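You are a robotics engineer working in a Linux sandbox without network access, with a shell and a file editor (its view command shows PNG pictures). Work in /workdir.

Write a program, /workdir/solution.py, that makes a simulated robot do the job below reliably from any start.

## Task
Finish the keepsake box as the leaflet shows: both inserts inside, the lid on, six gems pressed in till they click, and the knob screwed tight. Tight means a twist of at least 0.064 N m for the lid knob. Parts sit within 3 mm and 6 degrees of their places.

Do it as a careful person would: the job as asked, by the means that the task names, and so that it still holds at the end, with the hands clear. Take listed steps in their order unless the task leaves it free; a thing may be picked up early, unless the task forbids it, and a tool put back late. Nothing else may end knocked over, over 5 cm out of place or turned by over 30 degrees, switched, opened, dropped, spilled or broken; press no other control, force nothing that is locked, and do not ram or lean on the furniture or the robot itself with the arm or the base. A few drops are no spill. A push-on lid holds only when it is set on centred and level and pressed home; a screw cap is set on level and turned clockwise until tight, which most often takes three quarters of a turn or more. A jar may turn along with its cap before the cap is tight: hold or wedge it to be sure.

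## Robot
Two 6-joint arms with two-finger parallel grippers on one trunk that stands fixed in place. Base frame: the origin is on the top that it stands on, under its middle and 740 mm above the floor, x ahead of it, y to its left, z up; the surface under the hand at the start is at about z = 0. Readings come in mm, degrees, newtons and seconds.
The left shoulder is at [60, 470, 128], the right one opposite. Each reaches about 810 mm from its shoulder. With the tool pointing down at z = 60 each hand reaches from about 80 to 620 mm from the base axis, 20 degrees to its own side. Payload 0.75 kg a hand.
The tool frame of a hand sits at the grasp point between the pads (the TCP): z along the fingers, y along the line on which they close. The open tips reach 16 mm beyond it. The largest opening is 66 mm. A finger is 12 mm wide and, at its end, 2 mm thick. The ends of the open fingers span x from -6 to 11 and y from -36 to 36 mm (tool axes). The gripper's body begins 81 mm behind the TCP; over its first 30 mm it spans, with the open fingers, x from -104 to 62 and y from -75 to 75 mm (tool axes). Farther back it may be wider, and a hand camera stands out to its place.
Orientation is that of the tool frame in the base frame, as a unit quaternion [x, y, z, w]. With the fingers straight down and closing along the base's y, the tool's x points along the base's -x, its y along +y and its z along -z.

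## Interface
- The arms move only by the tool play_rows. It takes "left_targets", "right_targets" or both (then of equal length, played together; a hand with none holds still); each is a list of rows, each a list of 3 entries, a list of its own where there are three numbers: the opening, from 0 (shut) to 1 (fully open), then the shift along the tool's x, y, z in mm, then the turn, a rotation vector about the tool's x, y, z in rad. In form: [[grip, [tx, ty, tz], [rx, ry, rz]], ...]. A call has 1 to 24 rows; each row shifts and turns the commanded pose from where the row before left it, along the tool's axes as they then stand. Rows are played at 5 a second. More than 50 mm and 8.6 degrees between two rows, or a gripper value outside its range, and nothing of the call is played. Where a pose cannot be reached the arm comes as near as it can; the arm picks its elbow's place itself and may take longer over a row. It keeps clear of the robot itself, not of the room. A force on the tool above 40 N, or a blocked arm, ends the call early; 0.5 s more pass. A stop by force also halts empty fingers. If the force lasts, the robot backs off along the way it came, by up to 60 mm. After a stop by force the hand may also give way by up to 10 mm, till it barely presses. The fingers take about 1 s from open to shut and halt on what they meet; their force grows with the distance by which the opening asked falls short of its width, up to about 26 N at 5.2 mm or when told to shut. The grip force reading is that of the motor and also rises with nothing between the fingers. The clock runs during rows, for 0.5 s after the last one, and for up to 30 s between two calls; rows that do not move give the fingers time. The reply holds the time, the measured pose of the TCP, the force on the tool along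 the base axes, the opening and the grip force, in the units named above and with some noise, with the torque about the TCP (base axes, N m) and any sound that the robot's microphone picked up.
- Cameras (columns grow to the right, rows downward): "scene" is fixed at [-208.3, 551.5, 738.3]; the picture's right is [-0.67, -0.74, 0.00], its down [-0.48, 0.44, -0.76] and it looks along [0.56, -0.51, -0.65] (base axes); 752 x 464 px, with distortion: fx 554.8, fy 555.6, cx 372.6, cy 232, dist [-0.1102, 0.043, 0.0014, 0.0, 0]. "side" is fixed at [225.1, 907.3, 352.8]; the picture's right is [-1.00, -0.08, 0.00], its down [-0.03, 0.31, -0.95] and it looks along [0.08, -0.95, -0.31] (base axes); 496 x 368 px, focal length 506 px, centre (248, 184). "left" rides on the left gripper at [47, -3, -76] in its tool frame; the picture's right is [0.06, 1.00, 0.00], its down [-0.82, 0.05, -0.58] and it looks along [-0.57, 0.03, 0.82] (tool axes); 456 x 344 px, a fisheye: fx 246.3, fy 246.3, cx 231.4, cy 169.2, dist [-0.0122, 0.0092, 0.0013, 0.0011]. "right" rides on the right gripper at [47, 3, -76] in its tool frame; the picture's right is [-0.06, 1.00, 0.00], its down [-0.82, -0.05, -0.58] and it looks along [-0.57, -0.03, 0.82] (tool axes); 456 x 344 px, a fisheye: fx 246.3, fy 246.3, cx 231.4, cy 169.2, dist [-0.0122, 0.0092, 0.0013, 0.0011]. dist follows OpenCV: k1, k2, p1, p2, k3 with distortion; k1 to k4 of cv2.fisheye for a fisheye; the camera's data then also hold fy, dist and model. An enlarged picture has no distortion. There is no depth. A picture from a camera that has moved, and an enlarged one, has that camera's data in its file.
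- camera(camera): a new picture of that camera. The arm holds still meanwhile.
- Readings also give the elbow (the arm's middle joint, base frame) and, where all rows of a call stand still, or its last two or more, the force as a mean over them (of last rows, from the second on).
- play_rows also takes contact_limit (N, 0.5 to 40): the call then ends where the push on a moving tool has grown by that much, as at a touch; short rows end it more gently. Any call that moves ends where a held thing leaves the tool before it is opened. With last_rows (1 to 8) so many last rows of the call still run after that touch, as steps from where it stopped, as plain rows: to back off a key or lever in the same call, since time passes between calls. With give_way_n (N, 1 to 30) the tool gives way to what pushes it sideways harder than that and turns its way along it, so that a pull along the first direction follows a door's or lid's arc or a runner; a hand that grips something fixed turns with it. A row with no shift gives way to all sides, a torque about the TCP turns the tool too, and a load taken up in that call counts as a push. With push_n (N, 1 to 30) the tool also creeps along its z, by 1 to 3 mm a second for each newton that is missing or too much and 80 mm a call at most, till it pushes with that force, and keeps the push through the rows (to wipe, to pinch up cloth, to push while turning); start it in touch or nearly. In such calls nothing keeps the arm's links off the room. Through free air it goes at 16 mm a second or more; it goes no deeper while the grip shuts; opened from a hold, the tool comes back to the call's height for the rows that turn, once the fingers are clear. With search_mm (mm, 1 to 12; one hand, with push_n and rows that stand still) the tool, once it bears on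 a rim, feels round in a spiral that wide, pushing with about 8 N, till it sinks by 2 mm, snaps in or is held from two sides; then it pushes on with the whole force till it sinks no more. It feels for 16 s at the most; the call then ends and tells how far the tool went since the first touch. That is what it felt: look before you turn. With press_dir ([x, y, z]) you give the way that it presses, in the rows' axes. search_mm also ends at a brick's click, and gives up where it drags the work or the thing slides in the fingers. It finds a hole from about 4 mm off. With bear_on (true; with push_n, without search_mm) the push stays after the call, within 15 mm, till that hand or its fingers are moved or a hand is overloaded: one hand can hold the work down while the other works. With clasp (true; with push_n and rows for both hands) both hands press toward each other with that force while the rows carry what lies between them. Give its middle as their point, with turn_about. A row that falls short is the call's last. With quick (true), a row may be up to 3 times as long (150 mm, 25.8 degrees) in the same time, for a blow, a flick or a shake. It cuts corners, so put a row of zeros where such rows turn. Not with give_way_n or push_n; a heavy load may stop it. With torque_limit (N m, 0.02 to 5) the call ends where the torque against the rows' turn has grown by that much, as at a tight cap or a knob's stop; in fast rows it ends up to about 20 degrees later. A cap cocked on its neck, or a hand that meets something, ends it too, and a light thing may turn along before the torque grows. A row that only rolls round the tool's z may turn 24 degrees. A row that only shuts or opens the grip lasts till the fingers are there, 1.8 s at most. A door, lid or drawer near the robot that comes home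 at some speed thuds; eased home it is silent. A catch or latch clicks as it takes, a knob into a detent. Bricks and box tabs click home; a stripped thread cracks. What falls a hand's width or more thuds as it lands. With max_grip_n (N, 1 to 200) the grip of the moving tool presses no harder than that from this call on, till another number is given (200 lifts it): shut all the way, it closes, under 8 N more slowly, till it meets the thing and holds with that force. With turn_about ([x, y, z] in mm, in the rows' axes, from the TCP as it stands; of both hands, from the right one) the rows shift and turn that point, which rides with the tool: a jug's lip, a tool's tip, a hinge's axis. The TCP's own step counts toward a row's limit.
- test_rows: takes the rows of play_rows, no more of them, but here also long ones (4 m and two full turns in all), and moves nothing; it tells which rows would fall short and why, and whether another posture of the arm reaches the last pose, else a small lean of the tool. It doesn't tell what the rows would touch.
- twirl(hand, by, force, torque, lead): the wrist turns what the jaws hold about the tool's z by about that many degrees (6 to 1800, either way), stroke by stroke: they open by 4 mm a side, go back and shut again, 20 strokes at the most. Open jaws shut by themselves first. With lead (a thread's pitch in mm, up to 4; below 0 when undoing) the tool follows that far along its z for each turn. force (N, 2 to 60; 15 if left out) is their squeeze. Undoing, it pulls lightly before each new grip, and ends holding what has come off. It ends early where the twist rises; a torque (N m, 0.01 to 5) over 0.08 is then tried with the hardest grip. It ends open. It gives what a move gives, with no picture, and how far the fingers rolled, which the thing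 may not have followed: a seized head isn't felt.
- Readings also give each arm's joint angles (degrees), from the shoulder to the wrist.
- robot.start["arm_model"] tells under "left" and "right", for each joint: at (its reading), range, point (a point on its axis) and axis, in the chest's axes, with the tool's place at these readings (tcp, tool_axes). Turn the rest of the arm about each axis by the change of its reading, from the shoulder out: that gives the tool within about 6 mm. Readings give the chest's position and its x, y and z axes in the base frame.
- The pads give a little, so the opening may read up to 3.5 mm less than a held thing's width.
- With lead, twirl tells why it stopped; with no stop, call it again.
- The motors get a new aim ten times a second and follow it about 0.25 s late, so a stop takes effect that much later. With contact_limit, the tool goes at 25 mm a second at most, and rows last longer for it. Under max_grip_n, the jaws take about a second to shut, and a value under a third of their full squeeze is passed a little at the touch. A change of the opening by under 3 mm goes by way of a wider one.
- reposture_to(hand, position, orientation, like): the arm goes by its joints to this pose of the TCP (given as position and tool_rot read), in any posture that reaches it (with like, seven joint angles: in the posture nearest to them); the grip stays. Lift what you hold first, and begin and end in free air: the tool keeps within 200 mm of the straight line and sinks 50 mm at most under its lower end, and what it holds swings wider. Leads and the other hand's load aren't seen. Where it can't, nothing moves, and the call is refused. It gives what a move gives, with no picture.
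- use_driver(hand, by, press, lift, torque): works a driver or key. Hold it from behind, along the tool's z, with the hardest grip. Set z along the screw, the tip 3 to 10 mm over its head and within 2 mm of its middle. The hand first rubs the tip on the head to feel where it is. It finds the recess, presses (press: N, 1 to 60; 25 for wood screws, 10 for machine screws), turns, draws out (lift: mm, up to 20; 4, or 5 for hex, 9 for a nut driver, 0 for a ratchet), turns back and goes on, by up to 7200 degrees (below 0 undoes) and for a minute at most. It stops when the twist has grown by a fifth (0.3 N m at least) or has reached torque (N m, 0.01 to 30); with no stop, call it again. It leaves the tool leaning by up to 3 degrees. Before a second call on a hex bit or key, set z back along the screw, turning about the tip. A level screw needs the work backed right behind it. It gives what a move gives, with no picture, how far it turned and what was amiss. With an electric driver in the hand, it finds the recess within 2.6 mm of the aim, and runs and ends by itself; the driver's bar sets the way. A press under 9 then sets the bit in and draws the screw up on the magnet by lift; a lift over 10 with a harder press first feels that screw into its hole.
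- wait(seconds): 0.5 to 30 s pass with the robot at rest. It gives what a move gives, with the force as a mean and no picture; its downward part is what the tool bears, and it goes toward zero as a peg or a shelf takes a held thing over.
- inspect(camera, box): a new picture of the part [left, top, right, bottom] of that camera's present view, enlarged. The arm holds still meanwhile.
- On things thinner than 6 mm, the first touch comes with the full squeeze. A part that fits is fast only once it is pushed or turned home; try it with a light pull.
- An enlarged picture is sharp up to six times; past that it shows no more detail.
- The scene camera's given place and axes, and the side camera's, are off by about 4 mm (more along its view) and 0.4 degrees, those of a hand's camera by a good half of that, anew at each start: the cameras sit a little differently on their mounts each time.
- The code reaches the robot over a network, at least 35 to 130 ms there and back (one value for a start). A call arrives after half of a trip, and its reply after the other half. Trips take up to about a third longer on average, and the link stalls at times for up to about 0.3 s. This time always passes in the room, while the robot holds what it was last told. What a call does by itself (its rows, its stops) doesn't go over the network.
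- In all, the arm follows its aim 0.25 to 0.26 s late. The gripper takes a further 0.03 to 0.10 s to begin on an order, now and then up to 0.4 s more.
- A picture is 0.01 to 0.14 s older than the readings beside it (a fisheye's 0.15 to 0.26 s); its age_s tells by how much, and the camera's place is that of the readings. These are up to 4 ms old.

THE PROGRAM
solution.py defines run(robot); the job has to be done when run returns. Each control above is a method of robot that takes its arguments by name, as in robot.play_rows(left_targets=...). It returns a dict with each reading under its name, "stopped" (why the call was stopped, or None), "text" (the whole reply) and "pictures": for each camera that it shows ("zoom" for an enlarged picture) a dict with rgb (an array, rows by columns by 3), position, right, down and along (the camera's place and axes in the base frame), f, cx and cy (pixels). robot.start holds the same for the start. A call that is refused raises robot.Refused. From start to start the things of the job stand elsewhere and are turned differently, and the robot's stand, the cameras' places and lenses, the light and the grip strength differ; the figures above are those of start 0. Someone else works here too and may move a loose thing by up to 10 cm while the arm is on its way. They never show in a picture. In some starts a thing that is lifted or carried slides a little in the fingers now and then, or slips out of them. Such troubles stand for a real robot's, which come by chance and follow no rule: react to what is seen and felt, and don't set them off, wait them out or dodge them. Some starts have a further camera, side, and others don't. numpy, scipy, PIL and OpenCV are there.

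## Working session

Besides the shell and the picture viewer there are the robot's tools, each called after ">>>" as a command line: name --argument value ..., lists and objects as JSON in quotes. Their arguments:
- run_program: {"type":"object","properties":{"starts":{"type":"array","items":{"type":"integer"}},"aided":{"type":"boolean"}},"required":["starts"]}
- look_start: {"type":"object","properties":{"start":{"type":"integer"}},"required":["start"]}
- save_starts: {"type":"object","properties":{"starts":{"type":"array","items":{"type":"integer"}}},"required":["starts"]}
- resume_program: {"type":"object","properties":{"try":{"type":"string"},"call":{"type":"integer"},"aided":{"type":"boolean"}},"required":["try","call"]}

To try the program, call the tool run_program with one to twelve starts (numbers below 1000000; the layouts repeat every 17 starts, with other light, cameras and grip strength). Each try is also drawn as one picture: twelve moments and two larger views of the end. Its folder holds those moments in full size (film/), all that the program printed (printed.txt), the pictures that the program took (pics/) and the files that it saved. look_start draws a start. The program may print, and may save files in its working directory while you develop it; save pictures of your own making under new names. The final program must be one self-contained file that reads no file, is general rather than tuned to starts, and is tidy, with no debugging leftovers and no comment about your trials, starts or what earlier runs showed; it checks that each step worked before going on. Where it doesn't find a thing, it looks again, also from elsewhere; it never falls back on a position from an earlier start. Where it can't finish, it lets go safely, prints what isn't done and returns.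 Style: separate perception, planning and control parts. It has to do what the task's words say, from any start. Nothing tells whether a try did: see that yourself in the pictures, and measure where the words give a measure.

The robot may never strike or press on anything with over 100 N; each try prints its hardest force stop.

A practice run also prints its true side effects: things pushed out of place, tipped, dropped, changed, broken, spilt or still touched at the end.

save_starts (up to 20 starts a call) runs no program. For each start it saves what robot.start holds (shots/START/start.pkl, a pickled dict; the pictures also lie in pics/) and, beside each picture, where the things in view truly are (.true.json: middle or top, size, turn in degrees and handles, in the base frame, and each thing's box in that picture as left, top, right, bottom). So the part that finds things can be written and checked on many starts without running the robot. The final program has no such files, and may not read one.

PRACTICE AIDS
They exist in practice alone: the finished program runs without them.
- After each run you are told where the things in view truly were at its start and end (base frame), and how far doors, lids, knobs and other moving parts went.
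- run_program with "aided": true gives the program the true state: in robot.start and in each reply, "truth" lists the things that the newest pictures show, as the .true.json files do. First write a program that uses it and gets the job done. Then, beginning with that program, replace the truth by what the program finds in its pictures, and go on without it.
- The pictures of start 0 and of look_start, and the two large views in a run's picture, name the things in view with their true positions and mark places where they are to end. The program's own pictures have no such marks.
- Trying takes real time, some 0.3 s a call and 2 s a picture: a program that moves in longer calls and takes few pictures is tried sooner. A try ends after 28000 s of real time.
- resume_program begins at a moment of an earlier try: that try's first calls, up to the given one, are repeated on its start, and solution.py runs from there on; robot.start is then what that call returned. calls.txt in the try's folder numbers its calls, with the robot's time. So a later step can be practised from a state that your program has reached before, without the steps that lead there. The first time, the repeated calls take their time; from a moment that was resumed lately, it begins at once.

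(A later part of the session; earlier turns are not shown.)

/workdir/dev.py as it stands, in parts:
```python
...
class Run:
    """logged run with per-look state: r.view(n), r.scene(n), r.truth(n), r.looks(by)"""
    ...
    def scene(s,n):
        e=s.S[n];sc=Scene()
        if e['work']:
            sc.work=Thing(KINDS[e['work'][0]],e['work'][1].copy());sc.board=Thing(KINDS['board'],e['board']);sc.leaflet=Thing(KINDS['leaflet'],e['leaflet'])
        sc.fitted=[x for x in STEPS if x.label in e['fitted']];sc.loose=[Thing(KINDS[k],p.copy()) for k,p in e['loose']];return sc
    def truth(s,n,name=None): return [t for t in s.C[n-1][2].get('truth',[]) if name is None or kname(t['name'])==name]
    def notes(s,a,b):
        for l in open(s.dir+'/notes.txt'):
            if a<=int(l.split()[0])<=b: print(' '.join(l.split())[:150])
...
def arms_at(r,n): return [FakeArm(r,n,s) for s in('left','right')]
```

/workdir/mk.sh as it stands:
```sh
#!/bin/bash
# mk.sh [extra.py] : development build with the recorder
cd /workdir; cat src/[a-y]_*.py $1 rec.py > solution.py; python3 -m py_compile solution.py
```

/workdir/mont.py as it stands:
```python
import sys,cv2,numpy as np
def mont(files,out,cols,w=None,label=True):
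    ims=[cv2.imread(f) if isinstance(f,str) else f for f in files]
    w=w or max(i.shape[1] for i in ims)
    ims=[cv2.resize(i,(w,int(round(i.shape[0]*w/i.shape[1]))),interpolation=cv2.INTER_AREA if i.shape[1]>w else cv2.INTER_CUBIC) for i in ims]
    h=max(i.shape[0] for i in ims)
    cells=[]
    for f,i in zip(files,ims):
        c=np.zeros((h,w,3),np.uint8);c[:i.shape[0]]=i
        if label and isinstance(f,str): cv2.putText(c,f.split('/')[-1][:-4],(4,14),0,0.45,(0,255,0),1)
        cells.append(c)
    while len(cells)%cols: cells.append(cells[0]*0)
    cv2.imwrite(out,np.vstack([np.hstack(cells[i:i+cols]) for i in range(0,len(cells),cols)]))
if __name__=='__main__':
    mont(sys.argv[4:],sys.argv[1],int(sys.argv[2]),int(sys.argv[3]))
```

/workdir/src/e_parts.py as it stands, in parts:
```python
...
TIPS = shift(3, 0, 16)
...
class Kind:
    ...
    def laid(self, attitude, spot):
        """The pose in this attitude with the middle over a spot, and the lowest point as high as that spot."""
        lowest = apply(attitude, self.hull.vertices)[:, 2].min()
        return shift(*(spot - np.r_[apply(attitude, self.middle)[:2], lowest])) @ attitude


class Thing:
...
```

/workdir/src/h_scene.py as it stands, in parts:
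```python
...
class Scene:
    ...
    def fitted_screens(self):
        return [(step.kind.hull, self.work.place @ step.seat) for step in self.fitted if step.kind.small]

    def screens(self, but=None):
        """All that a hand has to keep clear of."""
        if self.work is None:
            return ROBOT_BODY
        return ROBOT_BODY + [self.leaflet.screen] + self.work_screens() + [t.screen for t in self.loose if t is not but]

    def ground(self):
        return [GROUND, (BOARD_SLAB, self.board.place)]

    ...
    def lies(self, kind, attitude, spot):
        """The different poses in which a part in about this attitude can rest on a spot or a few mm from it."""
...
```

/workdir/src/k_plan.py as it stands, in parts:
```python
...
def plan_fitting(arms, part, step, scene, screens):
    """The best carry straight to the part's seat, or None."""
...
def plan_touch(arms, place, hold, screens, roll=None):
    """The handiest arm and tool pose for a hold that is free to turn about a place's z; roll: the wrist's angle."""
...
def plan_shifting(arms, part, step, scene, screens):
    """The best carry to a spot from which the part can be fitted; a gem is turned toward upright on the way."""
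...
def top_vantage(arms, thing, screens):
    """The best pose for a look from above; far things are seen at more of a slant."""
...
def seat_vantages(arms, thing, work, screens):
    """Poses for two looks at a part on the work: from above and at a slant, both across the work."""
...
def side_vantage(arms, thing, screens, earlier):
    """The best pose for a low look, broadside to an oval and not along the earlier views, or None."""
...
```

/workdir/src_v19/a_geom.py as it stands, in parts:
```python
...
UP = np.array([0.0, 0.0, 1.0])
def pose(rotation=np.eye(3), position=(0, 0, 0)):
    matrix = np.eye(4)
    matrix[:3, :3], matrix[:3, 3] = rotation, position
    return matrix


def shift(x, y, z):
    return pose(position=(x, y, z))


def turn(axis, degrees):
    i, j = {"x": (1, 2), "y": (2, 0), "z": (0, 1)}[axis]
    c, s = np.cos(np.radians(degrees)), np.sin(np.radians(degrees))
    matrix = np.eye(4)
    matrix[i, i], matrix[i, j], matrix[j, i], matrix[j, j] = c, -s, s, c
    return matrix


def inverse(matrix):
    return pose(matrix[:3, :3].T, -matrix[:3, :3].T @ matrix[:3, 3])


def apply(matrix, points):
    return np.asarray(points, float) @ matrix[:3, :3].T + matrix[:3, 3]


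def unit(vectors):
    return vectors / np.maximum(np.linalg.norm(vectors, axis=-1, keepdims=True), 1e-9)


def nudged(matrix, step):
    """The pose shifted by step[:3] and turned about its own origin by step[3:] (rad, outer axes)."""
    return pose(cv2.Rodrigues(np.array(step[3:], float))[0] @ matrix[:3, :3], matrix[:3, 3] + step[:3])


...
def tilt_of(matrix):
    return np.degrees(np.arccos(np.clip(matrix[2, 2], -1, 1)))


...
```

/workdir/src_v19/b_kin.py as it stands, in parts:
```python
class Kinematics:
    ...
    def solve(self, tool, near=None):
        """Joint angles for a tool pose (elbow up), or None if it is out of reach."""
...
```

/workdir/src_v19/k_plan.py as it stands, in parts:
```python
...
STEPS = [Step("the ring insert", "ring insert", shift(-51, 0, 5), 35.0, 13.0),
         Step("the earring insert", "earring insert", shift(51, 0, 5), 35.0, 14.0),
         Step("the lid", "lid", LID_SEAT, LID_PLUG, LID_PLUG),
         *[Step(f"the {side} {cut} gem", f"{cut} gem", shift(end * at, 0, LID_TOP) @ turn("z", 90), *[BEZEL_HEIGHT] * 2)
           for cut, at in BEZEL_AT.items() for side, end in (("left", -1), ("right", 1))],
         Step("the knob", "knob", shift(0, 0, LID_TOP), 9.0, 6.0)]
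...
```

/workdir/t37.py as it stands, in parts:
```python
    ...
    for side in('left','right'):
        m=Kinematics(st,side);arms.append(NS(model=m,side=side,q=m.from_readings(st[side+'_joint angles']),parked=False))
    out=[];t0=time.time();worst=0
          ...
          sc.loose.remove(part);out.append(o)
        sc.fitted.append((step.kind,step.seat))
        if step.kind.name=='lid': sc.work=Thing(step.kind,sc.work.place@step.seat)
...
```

```bash
cd /workdir && cat src/d_view.py src/f_calib.py rec.py dev.py
```

```text
# ======================================================================================
# Perception: cameras, and fitting a part's outline to the edges in pictures
# ======================================================================================

class View:
    """A picture together with its lens and the best known pose of its camera."""

    def __init__(self, picture, camera=None):
        self.rgb = picture["rgb"].astype(np.float32)
        self.size = np.array(self.rgb.shape[1::-1])
        self.camera = given_camera(picture) if camera is None else camera
        self.focal = np.array([picture["f"], picture.get("fy", picture["f"])])
        self.centre = np.array([picture["cx"], picture["cy"]]) - 0.5
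        self.lens, self.dist = picture.get("model"), np.array(picture.get("dist", [0.0] * 5), float)
        self.screens = []

    @property
    def eye(self):
        return self.camera[:3, 3]

    def pixels(self, points):
        local = apply(inverse(self.camera), np.atleast_2d(points))
        k = self.dist
        if self.lens == "fisheye":
            radius = np.maximum(np.hypot(local[:, 0], local[:, 1]), 1e-9)
            angle = np.arctan2(radius, local[:, 2])
            flat = local[:, :2] * (angle * np.polyval([k[3], k[2], k[1], k[0], 1], angle ** 2) / radius)[:, None]
        else:
            flat = local[:, :2] / np.maximum(local[:, 2:], 1e-3)
            if self.lens:
                x, y = flat.T
                r2 = np.minimum(x * x + y * y, 3.0)
                flat = flat * np.polyval([k[4], k[1], k[0], 1], r2)[:, None] + np.c_[
                    2 * k[2] * x * y + k[3] * (r2 + 2 * x * x), k[2] * (r2 + 2 * y * y) + 2 * k[3] * x * y]
        return flat * self.focal + self.centre

    def rays(self, pixels):
        flat = ((np.atleast_2d(pixels) - self.centre) / self.focal).reshape(-1, 1, 2)
        if self.lens == "fisheye":
            flat = cv2.fisheye.undistortPoints(flat, np.eye(3), self.dist[:4])
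        elif self.lens:
            flat = cv2.undistortPoints(flat, np.eye(3), self.dist)
        return unit(np.c_[flat.reshape(-1, 2), np.ones(len(flat))]) @ self.camera[:3, :3].T

    def slid(self, place, height):
        """The pose moved along the line of sight to a height."""
        sight = place[:3, 3] - self.eye
        return shift(*(sight * (height - place[2, 3]) / sight[2])) @ place

    def scale(self, point):
        """Pixels per mm at a point."""
        return self.focal[0] / np.linalg.norm(point - self.eye)

    def shows(self, pixels, margin=0):
        return ((pixels >= margin) & (pixels <= self.size - 1 - margin)).all(axis=-1)

    def sees(self, points, screens=()):
        """Which points lie in the picture and behind none of the screens, given as (solid, pose)."""
        seen = self.shows(self.pixels(points), 3)
        for solid, place in [*self.screens, *screens]:
            back = inverse(place)
            seen &= ~solid.crossed(apply(back, self.eye), apply(back, points), grow=0.6)
        return seen

    def colours(self, pixels):
        pixels = pixels.astype(np.float32)
        return cv2.remap(self.rgb, pixels[..., 0], pixels[..., 1], cv2.INTER_LINEAR, borderMode=cv2.BORDER_REPLICATE)


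def given_camera(picture):
    axes = np.column_stack([picture["right"], picture["down"], picture["along"]])
    return pose(Rotation.from_matrix(axes).as_matrix(), picture["position"])


class Solid:
    """A convex piece of a part or of the hand."""

    def __init__(self, vertices):
        hull = ConvexHull(vertices)
        self.vertices = np.asarray(vertices, float)[hull.vertices]
        self.planes = np.unique(hull.equations.round(5), axis=0)
        self.middle = self.vertices.mean(axis=0)

    def outline(self, eye, spacing):
        """Points on the silhouette seen from the eye, with its direction (clockwise in a picture)."""
        along = unit(self.middle - eye)
        right = unit(np.cross(along, np.eye(3)[np.argmin(np.abs(along))]))
        local = (self.vertices - eye) @ np.c_[right, np.cross(along, right), along]
        flat = local[:, :2] / np.maximum(local[:, 2:], 1.0) * np.linalg.norm(self.middle - eye)
        order = cv2.convexHull(flat.astype(np.float32), returnPoints=False).ravel()
        return along_polygon(self.vertices[order], flat[order], spacing)

    def crossed(self, eye, points, grow=0.0, beyond=False):
        """Whether the sight line to each point (or on past it) passes through this solid."""
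        room = -(self.planes[:, :3] @ eye + self.planes[:, 3] - grow)
        rate = (points - eye) @ self.planes[:, :3].T
        meets = room / np.where(np.abs(rate) < 1e-9, 1e-9, rate)
        enter = np.where(rate < 0, meets, 0).max(axis=1)
        leave = np.where(rate >= 0, meets, np.inf).min(axis=1)
        return enter < (leave if beyond else np.minimum(leave, 1.0))


def along_polygon(corners, flat, spacing):
    sides = np.roll(corners, -1, axis=0) - corners
    lengths = np.maximum(np.linalg.norm(np.roll(flat, -1, axis=0) - flat, axis=1), 1e-9)
    ends = np.cumsum(lengths)
    count = max(int(ends[-1] / spacing), 12)
    marks = (np.arange(count) + 0.5) * ends[-1] / count
    side = np.searchsorted(ends, marks)
    share = 1 - (ends[side] - marks) / lengths[side]
    return corners[side] + sides[side] * share[:, None], unit(sides[side])


def block(x, y, z):
    """A cuboid from its ranges along the three axes."""
    return Solid(np.array([(a, b, c) for a in x for b in y for c in z], float))


def tint(rgb, weights):
    """How strongly colours lean the way of the weights; it hardly changes with the light."""
    return np.log(rgb + 12.0) @ np.asarray(weights, np.float32)


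class Edges:
    """The visible outline of a shape in some views, with the colours on a line across each of its points.

    slope: pixels by which each point moves outward with the pose; clarity: how clearly the shape's
    tint falls off at each offset from -reach to reach.
    """

    def __init__(self, views, shape, place, search, screens=()):
        self.reach = int(np.clip(search * max(view.scale(place[:3, 3]) for view in views), 3, 70))
        steps = np.arange(-self.reach - 4, self.reach + 5, dtype=float)
        slopes, colours, levels = [np.zeros((0, 6))], [np.zeros((0, len(steps), 3))], [np.zeros((0, len(steps)))]
        for view in views:
            spacing = max(3.0 / view.scale(place[:3, 3]), shape.spacing)
            for points, directions, weights in shape.contours(apply(inverse(place), view.eye), spacing):
                points, directions = apply(place, points), directions @ place[:3, :3].T
                seen = view.sees(points, screens)
                if not seen.any():
                    continue
                points, pixels = points[seen], view.pixels(points[seen])
                motion = np.stack([view.pixels(points + 0.01 * axis) - pixels for axis in np.eye(3)], axis=2) / 0.01
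                along = unit(np.einsum("nij,nj->ni", motion, directions[seen]))
                normals = along[:, ::-1] * [1, -1]
                slope = np.einsum("ni,nij->nj", normals, motion)
                lines = pixels[:, None] + steps[None, :, None] * normals[:, None]
                slopes.append(np.hstack([slope, np.cross(points - place[:3, 3], slope)]))
                colours.append(sum(view.colours(lines + k * along[:, None]) for k in (-1, 0, 1)) / 3)
                levels.append(tint(colours[-1], weights))
        self.slope, self.colours = np.concatenate(slopes), np.concatenate(colours)
        level = np.concatenate(levels)
        level = (level[:, :-2] + level[:, 1:-1] + level[:, 2:]) / 3
        self.fall = level[:, 1:-5] - level[:, 5:-1]
        self.clarity = np.clip((self.fall - 0.04) / 0.10, 0, 1)

    def offsets(self):
        """For each point, the offset of the best edge near it, and that edge's clarity."""
        steps, rows = np.arange(-self.reach, self.reach + 1), np.arange(len(self.slope))
        best = np.argmax(self.fall * np.exp(-0.5 * (steps / (1.2 * self.reach)) ** 2), axis=1)
        window = self.colours[rows[:, None], best[:, None] + np.arange(1, 8)]
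        contrast = window[:, :1] - window[:, -1:]
        share = ((window - window[:, -1:]) * contrast).sum(-1) / ((contrast ** 2).sum(-1) + 1.0)
        return steps[best] - 3.5 + np.clip(share, 0, 1).sum(axis=1), self.clarity[rows, best]

    def best_step(self, stiffness):
        """Tries a grid of pose changes, along the three ways in which the outline may move most."""
        root = np.linalg.cholesky(np.linalg.inv(stiffness))
        _, gains, ways = np.linalg.svd(self.slope @ root / np.sqrt(len(self.slope) / 2), full_matrices=False)
        cell = max(self.reach / 10, 1.0)
        counts = np.minimum(2.5 * gains[:3], self.reach) // cell
        grid = np.stack(np.meshgrid(*[np.arange(-n, n + 1) * cell / (g + 1e-9) for n, g in zip(counts, gains)]), -1)
        grid = grid.reshape(-1, 3)
        steps = grid @ ways[:3] @ root.T
        strength = ndimage.maximum_filter1d(np.sqrt(np.clip(self.fall - 0.03, 0, 0.4)), 2 * int(cell / 2) + 1, axis=1)
        strength = np.pad(strength, ((0, 0), (1, 1)))
        rows = np.arange(0, len(self.slope), 1 + len(self.slope) // 400)
        places = np.clip(np.rint(self.slope[rows] @ steps.T) + self.reach + 1, 0, 2 * self.reach + 2).astype(int)
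        score = strength[rows[:, None], places].mean(axis=0) * (1 - 0.015 * (grid ** 2).sum(axis=1))
        return steps[np.argmax(score)]


def edge_weights(errors, clarity, tolerance):
    """Inverse variances of edge offsets; those far beyond the tolerance count for next to nothing."""
    return clarity / (1 + (errors / tolerance) ** 2) ** 2 / (3 * tolerance ** 2)


class Fit:
    """A pose, with the share of the visible outline that lies on edges there, and how well these fix the pose.

    weakest is that share for the level direction in which it is least, so a long thing's ends count too.
    """

    def __init__(self, place, slope=np.zeros((0, 6)), agreement=np.zeros(0), information=np.zeros((6, 6))):
        self.place, self.count, self.information = place, len(slope), information
        self.support = agreement.sum() / max(self.count, 1)
        angles = np.radians(np.arange(0, 180, 10))
        facing = (unit(slope[:, :2]) @ [np.cos(angles), np.sin(angles)]) ** 4
        self.weakest = (agreement @ facing / (facing.sum(axis=0) + 1.5)).min()


def stiffness_of(spread, axes=np.eye(3)):
    """The inverse covariance of a pose that is known to so many mm and degrees, along and about the axes."""
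    both = np.kron(np.eye(2), axes[:3, :3])
    return both @ np.diag(1 / np.r_[spread[:3], np.radians(spread[3:])] ** 2) @ both.T


def fit_outline(views, shape, guess, spread, screens=(), axes=np.eye(3)):
    """Moves a shape, within about the spread of the guess, till its outline lies on the edges in the views."""
    stiffness, search = stiffness_of(spread, axes), 2.5 * max(spread[:3])
    edges = Edges(views, shape, guess, search, screens)
    if len(edges.slope) < 12:
        return Fit(guess)
    place, settled = nudged(guess, edges.best_step(stiffness)), 0
    search = min(search / 3, 2 + search / 8)
    while settled < 3:
        edges = Edges(views, shape, place, search, screens)
        offset, clarity = edges.offsets()
        step, drift = np.zeros(6), difference(guess, place)
        for width in (0.6, 0.4, 0.3, 0.2):
            weight = edge_weights(offset - edges.slope @ step, clarity, max(width * edges.reach, 0.9))
            information = (edges.slope * weight[:, None]).T @ edges.slope
            step = np.linalg.solve(information + stiffness, edges.slope.T @ (weight * offset) + stiffness @ drift)
        place = nudged(place, step)
        settled += edges.reach <= 3
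        search *= 0.65
    return Fit(place, edges.slope, clarity * np.exp(-0.5 * ((offset - edges.slope @ step) / 1.3) ** 2), information)


# ======================================================================================
# Perception: where the hands and their cameras truly are
# ======================================================================================

OFFSET_SPREAD = np.array([0.8, 0.8, 1.0, 1.5, 2.5, 3.0])
JOINT_PLAY = np.array([0.1, 0.1, 0.1, 0.15, 0.15, 0.2])


class HandView(View):
    """A picture of a hand camera, posed by the joint readings and the present calibration."""

    def __init__(self, picture, model, q, width):
        super().__init__(picture)
        self.picture, self.model, self.q, self.width = picture, model, q, width
        self.refresh()

    def refresh(self):
        self.tool = self.model.tool(self.q)
        self.camera = self.tool @ self.model.mount
        self.screens = fingers(self.tool, self.width)


def calibrate_mount(model, views):
    """Finds where the camera sits on the hand from the open fingertips in its pictures."""
    tips = Fingertips(np.mean([view.width for view in views]))
    fit = fit_outline([View(view.picture, model.mount) for view in views], tips, np.eye(4), [3, 3, 3, 0.1, 0.1, 0.1])
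    if fit.support > 0.5:
        model.mount = inverse(fit.place) @ model.mount
    for view in views:
        view.refresh()


def calibrate_joints(views, landmarks, millimetres, degrees):
    """Refines the joint offsets, and the level landmarks' x, y and turn, so that all views agree on them.

    The views may be off by about so many millimetres and degrees beforehand.
    """
    models = list(dict.fromkeys(view.model for view in views))
    first = 6 * len(models)
    stiffness = np.diag(1 / np.r_[np.tile(OFFSET_SPREAD, len(models)), np.tile([50, 50, 0.2], len(landmarks))] ** 2)
    sightings = []
    for view in views:
        for k, landmark in enumerate(landmarks):
            spread = [millimetres, millimetres, millimetres / 2, degrees, degrees, degrees]
            fit = fit_outline([view], landmark.shape, landmark.place, spread)
            if fit.support > 0.5 and fit.count > 40:
                jacobian = view.model.jacobian(view.q, landmark.place[:3, 3])
                effect = np.zeros((6, len(stiffness)))
                effect[:, 6 * models.index(view.model) + np.arange(6)] = -jacobian
                effect[[0, 1, 5], first + 3 * k + np.arange(3)] = 1
                play = (jacobian * JOINT_PLAY ** 2) @ jacobian.T
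                weight = np.linalg.solve(np.eye(6) + fit.information @ play / 3, fit.information / 3)
                sightings.append((effect, weight, difference(fit.place, landmark.place)))
    drift = -np.r_[np.ravel([model.offsets for model in models]), np.zeros(3 * len(landmarks))]
    step = np.zeros(len(stiffness))
    for patience in (1e6, 200, 50, 25, 25):
        information, pull = stiffness.copy(), stiffness @ drift
        for effect, weight, seen in sightings:
            error = seen - effect @ step
            trusted = effect.T @ weight / (1 + error @ weight @ error / patience)
            information += trusted @ effect
            pull += trusted @ seen
        step = np.linalg.solve(information, pull)
    for model, change in zip(models, step[:first].reshape(-1, 6)):
        model.offsets = model.offsets + change
    for landmark, (x, y, angle) in zip(landmarks, step[first:].reshape(-1, 3)):
        landmark.place = nudged(landmark.place, np.array([x, y, 0, 0, 0, angle]))
    for view in views:
        view.refresh()


import pickle
NOTES = []
def note(*a):
    NOTES.append((len(CALLS), ' '.join(np.array2string(x, precision=2, suppress_small=True) if isinstance(x, np.ndarray) else (f'{x:.2f}' if isinstance(x, float) else str(x)) for x in a)))
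CALLS = []
def d6(a,b):
    d=difference(a,b);d[3:]=np.degrees(d[3:]);return d
class Recorder:
    def __init__(s, robot):
        s._r = robot; s.start = robot.start; s.Refused = robot.Refused
    def __getattr__(s, name):
        def call(**kw):
            try: r = getattr(s._r, name)(**kw)
            except s._r.Refused as e:
                CALLS.append((name, kw, 'REFUSED ' + str(e))); raise
            c = dict(r); c['pictures'] = {k: {**p, 'rgb': cv2.imencode('.png', p['rgb'])[1]} for k, p in r.get('pictures', {}).items()} if name in ('camera', 'inspect') else {}
            CALLS.append((name, kw, c)); return r
        return call
_run = run
def run(robot):
    try: _run(Recorder(robot))
    finally:
        pickle.dump((robot.start, CALLS), open('log.pkl', 'wb'))
        pickle.dump(STATE, open('state.pkl', 'wb'))
        open('notes.txt', 'w').write(''.join(f'{n} {t}\n' for n, t in NOTES))
STATE, WORKERS = {}, []
_look, _init = Arm.look, Worker.__init__
def init2(s, r): _init(s, r); WORKERS.append(s)
def look2(s, *a, **k):
    import sys
    v = _look(s, *a, **k); sc = WORKERS[-1].scene
    STATE[len(CALLS)] = dict(side=s.side,q=s.q.copy(),width=s.width,offsets=s.model.offsets.copy(),mount=s.model.mount.copy(),by=sys._getframe(1).f_code.co_name,
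          work=sc.work and (sc.work.kind.name,sc.work.place.copy()),board=sc.board and sc.board.place.copy(),leaflet=sc.leaflet and sc.leaflet.place.copy(),fitted=[x.label for x in sc.fitted],
          loose=[(t.kind.name,t.place.copy()) for t in sc.loose],load=s.load and (s.load.part.kind.name,s.load.hold.copy()))
    return v
Arm.look, Worker.__init__ = look2, init2
_seated = Scene.seated
def seated2(s, step, views):
    v = _seated(s, step, views)
    T = [t for t in CALLS[-1][2].get('truth', []) if t['name'].endswith(step.kind.name)]
    if T:
        seat = s.work.place @ step.seat
        t = min(T, key=lambda t: np.linalg.norm(np.array(t['centre'])[:2] - seat[:2, 3]))
        note('SEATED?', step.label, v, t['centre'], t['tilt'], t['yaw'])
    return v
Scene.seated = seated2
import glob,sys,pickle,json,os
for _f in sorted(glob.glob('/workdir/src/[a-y]_*.py')):
    exec(compile(open(_f).read(),_f,'exec'),globals())
np.set_printoptions(precision=2,suppress=True,linewidth=170)
def start(s): return pickle.load(open(f'/workdir/shots/{s}/start.pkl','rb'))
def readpose(r,s): return pose(Rotation.from_quat(r[s+'_tool_rot']).as_matrix(),r[s+'_position'])
from mont import mont
def draw(view,shape,place,im=None,col=(0,255,0),screens=(),up=1):
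    if im is None:
        im=np.ascontiguousarray(view.rgb[:,:,::-1].astype(np.uint8))
        if up!=1: im=cv2.resize(im,None,fx=up,fy=up,interpolation=cv2.INTER_CUBIC)
    eye=apply(inverse(place),view.eye)
    for pts,d,w in shape.contours(eye,5/view.scale(place[:3,3])/up):
        if not len(pts): continue
        P=apply(place,pts);keep=view.sees(P,screens)
        for u,v in (view.pixels(P)[keep]+0.5)*up-0.5:
            if 0<=u<im.shape[1]-1 and 0<=v<im.shape[0]-1: im[int(round(v)),int(round(u))]=col
    return im
S9=[23,25,26,28,30,31,33,18]
def log9(s): return pickle.load(open(f'/workdir/runs/009_start{s}/log.pkl','rb'))
def picof(e): return list(e['r']['pictures'].values())[0]

def handviews(s):
    st,L=log9(s);M={side:Kinematics(st,side) for side in('left','right')};V=[]
    for e in L:
        if e.get('pic'):
            v=HandView(picof(e),M[e['side']],e['q'],e['last'][e['side']+'_grip_width']);v.tag=e['tag'];v.thing=e.get('thing');v.side=e['side'];V.append(v)
    return st,M,V,L[-1]['things']
def load(run):
    d=glob.glob(f'/workdir/runs/{run}*')[0];st,C=pickle.load(open(d+'/log.pkl','rb'))
    for n,kw,r in C:
        if isinstance(r,dict):
            for p in r['pictures'].values(): p['rgb']=cv2.imdecode(p['rgb'],1)
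    return st,C
def pics(run,ns,cols=4,w=340,gamma=.8):
    st,C=load(run);ims=[]
    for n in ns:
        while not C[n-1][2]['pictures']: n+=1
        im=np.ascontiguousarray((255*(list(C[n-1][2]['pictures'].values())[0]['rgb'][:,:,::-1]/255.)**gamma).astype(np.uint8));cv2.putText(im,str(n),(4,20),0,.7,(0,255,0),2);ims.append(im)
    mont(ims,'/workdir/v/a.png',cols,w)
def extra(r): return [l for l in r['text'].split('\n') if not l.startswith(('left_','right_','chest','time','left joints','right joints'))]
def track(st,C):
    """yield (n, side, kw, r, commanded q, read q) by integrating the rows"""
    K={s:Kinematics(st,s) for s in('left','right')};T={s:readpose(st,s) for s in K}
    for i,(n,kw,r) in enumerate(C):
        for s in K:
            if s+'_targets' in kw and isinstance(r,dict):
                for g,t,w in kw[s+'_targets']: T[s]=T[s]@pose(Rotation.from_rotvec(w).as_matrix(),t)
                q=K[s].solve(readpose(r,s),near=K[s].from_readings(r[s+'_joint angles']))
                if r['stopped'] or 'push_n' in kw or 'out of reach' in r['text']: T[s]=readpose(r,s)
                yield i+1,s,kw,r,K[s].solve(T[s],near=q),q
S16=[40,42,43,45,48,50]
def run16(s):
    st,C=load(f'016_start{s}');OUT,cal,truths,off=pickle.load(open(f'/workdir/runs/016_start{s}/out.pkl','rb'))
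    M={side:Kinematics(st,side) for side in('left','right')}
    for k,m in M.items(): m.offsets,m.mount=cal[k]
    V=[]
    for tag,n,side,q,w,t in OUT:
        v=HandView(list(C[n-1][2]['pictures'].values())[0],M[side],q,w);v.tag=tag;v.t=t;v.side=side;V.append(v)
    return st,C,M,V,truths,off
def bgr(v,g=.8): return np.ascontiguousarray((255*(v.rgb[:,:,::-1]/255.)**g).astype(np.uint8))
VERB=[0]
def note(*a):
    if VERB[0]: print('   #',*[('%.2f'%x if isinstance(x,float) else x) for x in a])
def kname(n): return {'keepsake box':'box','keepsake box lid':'lid','lid knob':'knob','keepsake box project board':'board','keepsake box leaflet':'leaflet','yellow oval gem':'spare yellow gem','red square gem':'spare red gem'}.get(n,n)
def d6(a,b): d=difference(a,b);d[3:]=np.degrees(d[3:]);return d
class Run:
    """logged run with per-look state: r.view(n), r.scene(n), r.truth(n), r.looks(by)"""
    def __init__(s,name):
        s.dir=sorted(glob.glob(f'/workdir/runs/{name}*'))[0];s.st,s.C=pickle.load(open(s.dir+'/log.pkl','rb'));s.S=pickle.load(open(s.dir+'/state.pkl','rb'));s.name=s.dir.split('/')[-1];s.M={}
    def looks(s,by): return [n for n,e in s.S.items() if e['by']==by]
    def view(s,n):
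        e=s.S[n]
        if e['by']=='survey':
            later=[x for k,x in s.S.items() if k>n and x['side']==e['side'] and x['work']];c=later[0] if later else e
        else: c=e
        key=(e['side'],c['offsets'].tobytes())
        if key not in s.M: m=s.M[key]=Kinematics(s.st,e['side']);m.offsets,m.mount=c['offsets'],c['mount']
        p=list(s.C[n-1][2]['pictures'].values())[0]
        return HandView({**p,'rgb':cv2.imdecode(p['rgb'],1)},s.M[key],e['q'],e['width'])
    def scene(s,n):
        e=s.S[n];sc=Scene()
        if e['work']:
            sc.work=Thing(KINDS[e['work'][0]],e['work'][1].copy());sc.board=Thing(KINDS['board'],e['board']);sc.leaflet=Thing(KINDS['leaflet'],e['leaflet'])
        sc.fitted=[x for x in STEPS if x.label in e['fitted']];sc.loose=[Thing(KINDS[k],p.copy()) for k,p in e['loose']];return sc
    def truth(s,n,name=None): return [t for t in s.C[n-1][2].get('truth',[]) if name is None or kname(t['name'])==name]
    def notes(s,a,b):
        for l in open(s.dir+'/notes.txt'):
            if a<=int(l.split()[0])<=b: print(' '.join(l.split())[:150])
    def show(s,ns,cols=4,w=340):
        ims=[]
        for n in ns:
            while n not in s.S: n+=1
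            im=bgr(s.view(n));cv2.putText(im,str(n),(4,20),0,.7,(0,255,0),2);ims.append(im)
        mont(ims,'/workdir/v/a.png',cols,w)
def runs(prefix): return [Run(d.split('/')[-1]) for d in sorted(glob.glob(f'/workdir/runs/{prefix}*')) if os.path.exists(d+'/state.pkl')]
class FakeArm:
    def __init__(s,r,n,side):
        e=[x for k,x in r.S.items() if k<=n and x['side']==side][-1];s.side=side;s.model=Kinematics(r.st,side);s.model.offsets,s.model.mount=e['offsets'],e['mount'];s.q=s.aim=e['q'];s.parked=False;s.load=None;s.barred=[]
def arms_at(r,n): return [FakeArm(r,n,s) for s in('left','right')]
```

```bash
cd /workdir && sed -i "s/parked=False))/parked=False,barred=[]))/; s/sc.fitted.append((step.kind,step.seat))/sc.fitted.append(step)/" t37.py && ./mk.sh && python3 undef.py solution.py; ls shots; (timeout 550 python3 t37.py 0 1 2 3 4 5 6 7 8 > /tmp/a1.txt 2>&1 & timeout 550 python3 t37.py 9 10 11 12 13 14 15 16 > /tmp/a2.txt 2>&1; wait); cat /tmp/a1.txt /tmp/a2.txt
```

```text
unused local y in block
unused local z in block
unused local levels in finger
unused local end in __init__
unused local tool in fingers
unused local width in fingers
unused local board in __init__
unused local screens in ignore
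unused local layers in search
unused local spread in tie
unused local screens in tie
unused local but in screens
unused local rims in seated
unused local foot in find_loose
unused local rims in guesses
unused local slack in guesses
unused local roll in guesses
unused local half in hand_points
unused local inner in hand_points
unused local outer in hand_points
unused local seat in fitters
unused local cost in takes
unused local work in seat_vantages
unused local earlier in side_vantage
unused local mirror in survey_poses
unused local out in survey_poses
unused local twist in survey_poses
unused local change in glide
unused globals set()
unused methods []
unused attrs set()
0
1
10
11
12
13
14
15
16
2
3
4
5
6
7
8
9
0 rin:L |ear:R |lid:L |ova:L |ova:R-27 L |squ:R-3 L |squ:R |rou:L |rou:R |kno:R-3 L  6s worst 3
1 rin:L |ear:R-12 |lid:L |ova:Lg(13) |ova:R-9 L |squ:L |squ:R-3 L |rou:L |rou:R |kno:L  3s worst 1
2 rin:L |ear:L |lid:L |ova:L |ova:R-3 L |squ:R-3 L |squ:R |rou:L |rou:R |kno:L  3s worst 1
3 rin:L |ear:R |lid:L |ova:L |ova:R-3 L |squ:L |squ:R |rou:R3 L |rou:R |kno:R-3 L  8s worst 3
4 rin:L |ear:R |lid:L |ova:L |ova:R-3 L |squ:L |squ:R |rou:R3 L |rou:R |kno:R3 L  7s worst 3
5 rin:L |ear:R |lid:L-12 |ova:R-3 L |ova:R |squ:R-27(10) L |squ:R |rou:R-3 L |rou:R |kno:R  5s worst 2
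6 rin:L |ear:R |lid:L |ova:L-105(20) L-57(10) L |ova:R |squ:R-3 L |squ:R |rou:R-3 L |rou:R |kno:L  8s worst 3
7 rin:L24 |ear:R12 |lid:L |ova:L |ova:L |squ:L |squ:R |rou:L |rou:R |kno:R-3 L  4s worst 3
8 rin:L |ear:L |lid:L |ova:R-3 L |ova:R-3 L |squ:L |squ:R |rou:R-3 L |rou:R-147(26) R-51(11) R |kno:R-3 L  12s worst 3
9 rin:L |ear:R |lid:L-12 |ova:R-3 L |ova:R33 R |squ:R-3 L |squ:R-141(26) R-57(11) R |rou:R9 L |rou:R |kno:R  8s worst 3
10 rin:L |ear:L12 |lid:L |ova:R-3 L |ova:R-3 L |squ:R3 L |squ:R |rou:L |rou:R |kno:R-3 L  7s worst 3
11 rin:L-12 |ear:R |lid:L-24 |ova:R |ova:R-141(26) R-51(14) R |squ:R |squ:R |rou:R-3 L |rou:R |kno:R  6s worst 3
12 rin:L |ear:R-12 |lid:L |ova:L |ova:R-3 L |squ:L |squ:R |rou:L |rou:R |kno:R-3 L  5s worst 3
13 rin:L |ear:R-12 |lid:L |ova:L |ova:R-3 L |squ:R-3 L |squ:R-141(26) R45(11) R |rou:L |rou:R |kno:R-3 L  7s worst 2
14 rin:L |ear:R-12 |lid:L |ova:R-9 L |ova:R-3 L |squ:R-3 L |squ:R |rou:L-147(28) L51(12) L |rou:R |kno:R-3 L  11s worst 3
15 rin:L |ear:R-12 |lid:L |ova:L |ova:R15 L |squ:L |squ:L |rou:L |rou:R |kno:L  2s worst 1
16 rin:L |ear:R-12 |lid:L |ova:L-15 L |ova:R-27 L |squ:L-15 L |squ:L |rou:R-3 L |rou:R |kno:R-3 L  9s worst 3
```

```bash
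cd /workdir && for s in 68 69 79; do echo == $s; grep "SETBACK\|REPLY.*reach\|REPLY.*force" runs/019_start$s/notes.txt | cut -c1-170; done; cat > t55.py <<'E'
from dev import *
import time
def test(run,n,label,setplace=None):
    r=Run(run);n=max(k for k in r.S if k<=n);sc=r.scene(n);arms=arms_at(r,n);step=[s for s in STEPS if s.label==label][0]
    parts=[t for t in sc.loose if t.kind is step.kind];seat=sc.work.place@step.seat
    print(run,n,label,'seat',seat[:3,3],[p.middle for p in parts])
    for part in parts:
        if setplace: setplace(part,sc)
        for k in range(6):
            scr=sc.screens(part);t=time.time()
            try: top_vantage(arms,part,scr)
            except Setback as e: print(e)
            sv=side_vantage(arms,part,scr+sc.ground()[1:],[])
            p=plan_fitting(arms,part,step,sc,scr) or plan_shifting(arms,part,step,sc,scr)
            if not p: print('  FAIL');break
            print('  ',p.arm.side,p.grasp.yaw,p.grasp.lean,p.final,round(p.cost,1),p.place[:3,3],tilt_of(p.place).round(),'side',bool(sv),'%.1fs'%(time.time()-t))
            if p.final: break
            R=p.place;ax=R[:3,2];tl=tilt_of(R);part.place=part.kind.laid(nudged(pose(R[:3,:3]),np.r_[0,0,0,unit(np.cross(UP,ax))*np.radians(round(tl/90)*90-tl)]),np.r_[apply(R,part.kind.middle)[:2],8])
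    if step.gem:
        try:
            a,t=plan_touch(arms,seat,shift(0, 0, step.kind.high[2]) @ turn("y", 180) @ inverse(TIPS),[sc.leaflet.screen]+sc.fitted_screens());print('  touch',a.side,a.model.solve(t))
        except Setback as e: print(e)
    print('  vant',[(a.side) for a,t in seat_vantages(arms,Thing(step.kind,seat),sc.work,sc.screens())])
    return r,sc,arms
if __name__=='__main__':
  for l in ('the left oval gem','the right oval gem'): test('019_start68',193,l)
  for l in ('the left round gem','the right round gem'): test('019_start69',501,l)
E
python3 t55.py
```

```text
== 68
193 SETBACK the right oval gem no hand can take the oval gem where it lies
232 SETBACK the right oval gem no hand can take the oval gem where it lies
276 SETBACK the right oval gem the oval gem isn't where it was
318 SETBACK the right oval gem the oval gem isn't where it was
362 SETBACK the right oval gem the oval gem isn't where it was
570 SETBACK the knob the knob isn't where it was
625 SETBACK the knob the knob isn't where it was
675 REPLY right None None ["right hand out of reach, approached as far as the arm can: row 4 (row 4: the arm would meet the robot's body; short by 3.0 mm and 1.0 degrees)
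677 SETBACK the knob the fingers missed the knob
723 REPLY right None None ["right hand out of reach, approached as far as the arm can: row 10 (row 10: the arm would meet the robot's body; short by 8.0 mm and 1.0 degree
723 SETBACK the knob the hand was stopped on its way
767 REPLY right None None ["right hand out of reach, approached as far as the arm can: row 8 (row 8: the arm would meet the robot's body; short by 4.0 mm and 1.0 degrees)
767 SETBACK the knob the hand was stopped on its way
== 69
158 SETBACK the left oval gem the oval gem isn't where it was
370 SETBACK the right square gem the square gem isn't where it was
501 SETBACK the right round gem no hand can take the round gem where it lies
569 SETBACK the right round gem no hand reaches the lid
601 SETBACK the right round gem no hand reaches the lid
630 SETBACK the right round gem no hand reaches the lid
660 SETBACK the right round gem no hand reaches the lid
== 79
462 SETBACK the left round gem the round gem isn't where it was
542 REPLY right None stopped in row 1 (right hand): the force on the tool passed its limit at 40 N (the readings are from after the stop); the commanded pose is now the m
573 REPLY right None None ["right hand out of reach, approached as far as the arm can: row 11 (row 11: the arm would meet the robot's body; short by 7.0 mm and 0.0 degree
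573 SETBACK the knob the hand was stopped on its way
606 REPLY right None None ["right hand out of reach, approached as far as the arm can: row 10 (row 10: the arm would meet the robot's body; short by 8.0 mm and 0.0 degree
606 SETBACK the knob the hand was stopped on its way
639 REPLY right None None ["right hand out of reach, approached as far as the arm can: row 14 (row 14: the arm would meet the robot's body; short by 7.0 mm and 0.0 degree
639 SETBACK the knob the hand was stopped on its way
673 REPLY right None None ["right hand out of reach, approached as far as the arm can: row 11 (row 11: the arm would meet the robot's body; short by 4.0 mm and 0.0 degree
673 SETBACK the knob the hand was stopped on its way
706 REPLY right None None ["right hand out of reach, approached as far as the arm can: row 13 (row 13: the arm would meet the robot's body; short by 5.0 mm and 0.0 degree
706 SETBACK the knob the hand was stopped on its way
019_start68 193 the left oval gem seat [376.45  73.81  60.04] [array([ 528.81, -207.84,    5.81])]
  FAIL
no hand reaches the lid
  vant ['left', 'left']
019_start68 193 the right oval gem seat [374.6    1.44  59.7 ] [array([ 528.81, -207.84,    5.81])]
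   right 90 9 False 6.7 [297.46 -15.63   8.  ] 0.0 side True 0.7s
   left 180 0 True 2.5 [374.6    1.44  59.7 ] 0.0 side True 0.2s
  touch left [ -55.35   48.09   41.83   -1.08   91.99 -152.07]
  vant ['left', 'left']
019_start69 501 the left round gem seat [366.8  174.04  59.58] [array([ 479.03, -264.49,   13.18])]
  FAIL
no hand reaches the lid
  vant ['left', 'left']
019_start69 501 the right round gem seat [376.37  -0.49  58.87] [array([ 479.03, -264.49,   13.18])]
   right 30 0 True 2.4 [376.37  -0.49  58.87] 0.0 side True 0.3s
  touch right [ 56.23  48.13  41.51  -0.04  87.9  150.64]
  vant ['left', 'right']
```

```bash
cd /workdir && cat > t56.py <<'E'
from t55 import *
r=Run('019_start68')
for n in (560,620,670,720): 
    m=max(k for k in r.S if k<=n); print(m,r.S[m]['by'],[(t['centre'],t['tilt'],t['yaw']) for t in r.truth(m,'knob')])
r.notes(640,680)
for yaw in (0,60,120,200,300):
    def sp(part,sc): part.place=sc.lies(part.kind,turn('z',yaw)@turn('x',90),np.array([242.,-369,0]))[0];print('tilt',tilt_of(part.place),part.middle)
    test('019_start68',672,'the knob',sp)
test('019_start79',572,'the knob')
E
python3 t56.py
```

```text
559 sits [([334.0, -392.0, 14.0], 0, -29.0)]
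615 pick [([245.0, -367.0, 11.0], 74, -37.0)]
668 examine [([242.0, -369.0, 11.0], 76, -40.0)]
718 examine [([242.0, -369.0, 11.0], 76, -40.0)]
657 work 0.78 0.70 [372.85 38.3 43.07] -90.82
657 found spare red gem 0.89 [ 266. -228. 4.]
657 found spare yellow gem 0.63 [ 322. -174. 4.]
657 found knob 0.67 [ 240. -364. 4.]
657 found oval gem 0.47 [328. 484. 4.]
664 tie [0.86 0.86] [ 1.02 -0.09 3.39] [3.15 0.02 3.82]
664 seated knob [0.05] 195 [ 0.85 -0. 1.36 0.02 0.28 -0.01] [0. 0.]
664 SEATED? the knob False [242.0, -369.0, 11.0] 76 -40.00
668 examine knob right [0.28 0.33 0.64] [ 0.13 179.85 77.52]
668 lies [ 244. -369.47 9.12] 77.52 -76.77
668 PLAN the knob right 285 -57 False 12.42 [290.44 -13.67 10.04] 15.00
668 route 145 23.97
672 fit knob 0.45 0.38 246 [-2.25 -0.26 -0.55 -1.42 -0.41 -0.84]
673 poised 1 0.76 [ 0.03 -0.65 -0.2 ]
674 fit knob 0.47 0.37 573 [ 0.7 0.08 0.53 1.53 -1.71 0.64]
674 poised 0 0.68 [-1.51 1.07 -0.85]
675 REPLY right None None ["right hand out of reach, approached as far as the arm can: row 4 (row 4: the arm would meet the robot's body; short by 3.0
675 lowered [ 5.94 8.94 20.04 3.59 -1.96 -0.74]
676 gripped 0.00 23.55
677 SETBACK the knob the fingers missed the knob
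019_start68 672 the knob seat [373.83  38.24  60.09] [array([ 244.  , -369.47,    9.12])]
tilt 78.01760865558396 [ 242.   -369.     10.76]
   right 255 -45 False 11.8 [293.04 -12.17   8.41] 3.0 side True 1.6s
   left 165 0 True 0.2 [373.83  38.24  60.09] 0.0 side True 0.3s
  vant ['left', 'left']
019_start68 672 the knob seat [373.83  38.24  60.09] [array([ 244.  , -369.47,    9.12])]
tilt 77.88283699631346 [ 242.   -369.     10.75]
   right 270 -45 False 9.7 [293.04 -12.17   8.41] 3.0 side True 1.7s
   left 180 0 True 0.2 [373.83  38.24  60.09] 0.0 side True 0.3s
  vant ['left', 'left']
019_start68 672 the knob seat [373.83  38.24  60.09] [array([ 244.  , -369.47,    9.12])]
tilt 77.88283699631347 [ 242.   -369.     10.75]
   right 270 -45 False 9.7 [293.04 -12.17   8.41] 3.0 side True 1.6s
   left 180 0 True 0.2 [373.83  38.24  60.09] 0.0 side True 0.3s
  vant ['left', 'left']
019_start68 672 the knob seat [373.83  38.24  60.09] [array([ 244.  , -369.47,    9.12])]
tilt 77.83147705806115 [ 242.   -369.     10.74]
   right 285 -45 False 9.9 [293.04 -12.17   8.41] 3.0 side True 1.7s
   left 195 0 True 0.2 [373.83  38.24  60.09] 0.0 side True 0.3s
  vant ['left', 'left']
019_start68 672 the knob seat [373.83  38.24  60.09] [array([ 244.  , -369.47,    9.12])]
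tilt 77.88283699631346 [ 242.   -369.     10.75]
   right 90 87 False 21.6 [308.19 -11.79  19.8 ] 90.0 side True 0.7s
   left 270 -57 False 9.9 [290.44  -9.92  10.04] 15.0 side True 1.8s
   left 240 0 True 0.2 [373.83  38.24  60.09] 0.0 side True 0.3s
  vant ['left', 'left']
019_start79 571 the knob seat [369.74 -54.95  58.65] [array([ 174. , -230. ,   18.5])]
   right 60 0 True 0.0 [369.74 -54.95  58.65] 0.0 side True 0.3s
  vant ['right', 'left']
```

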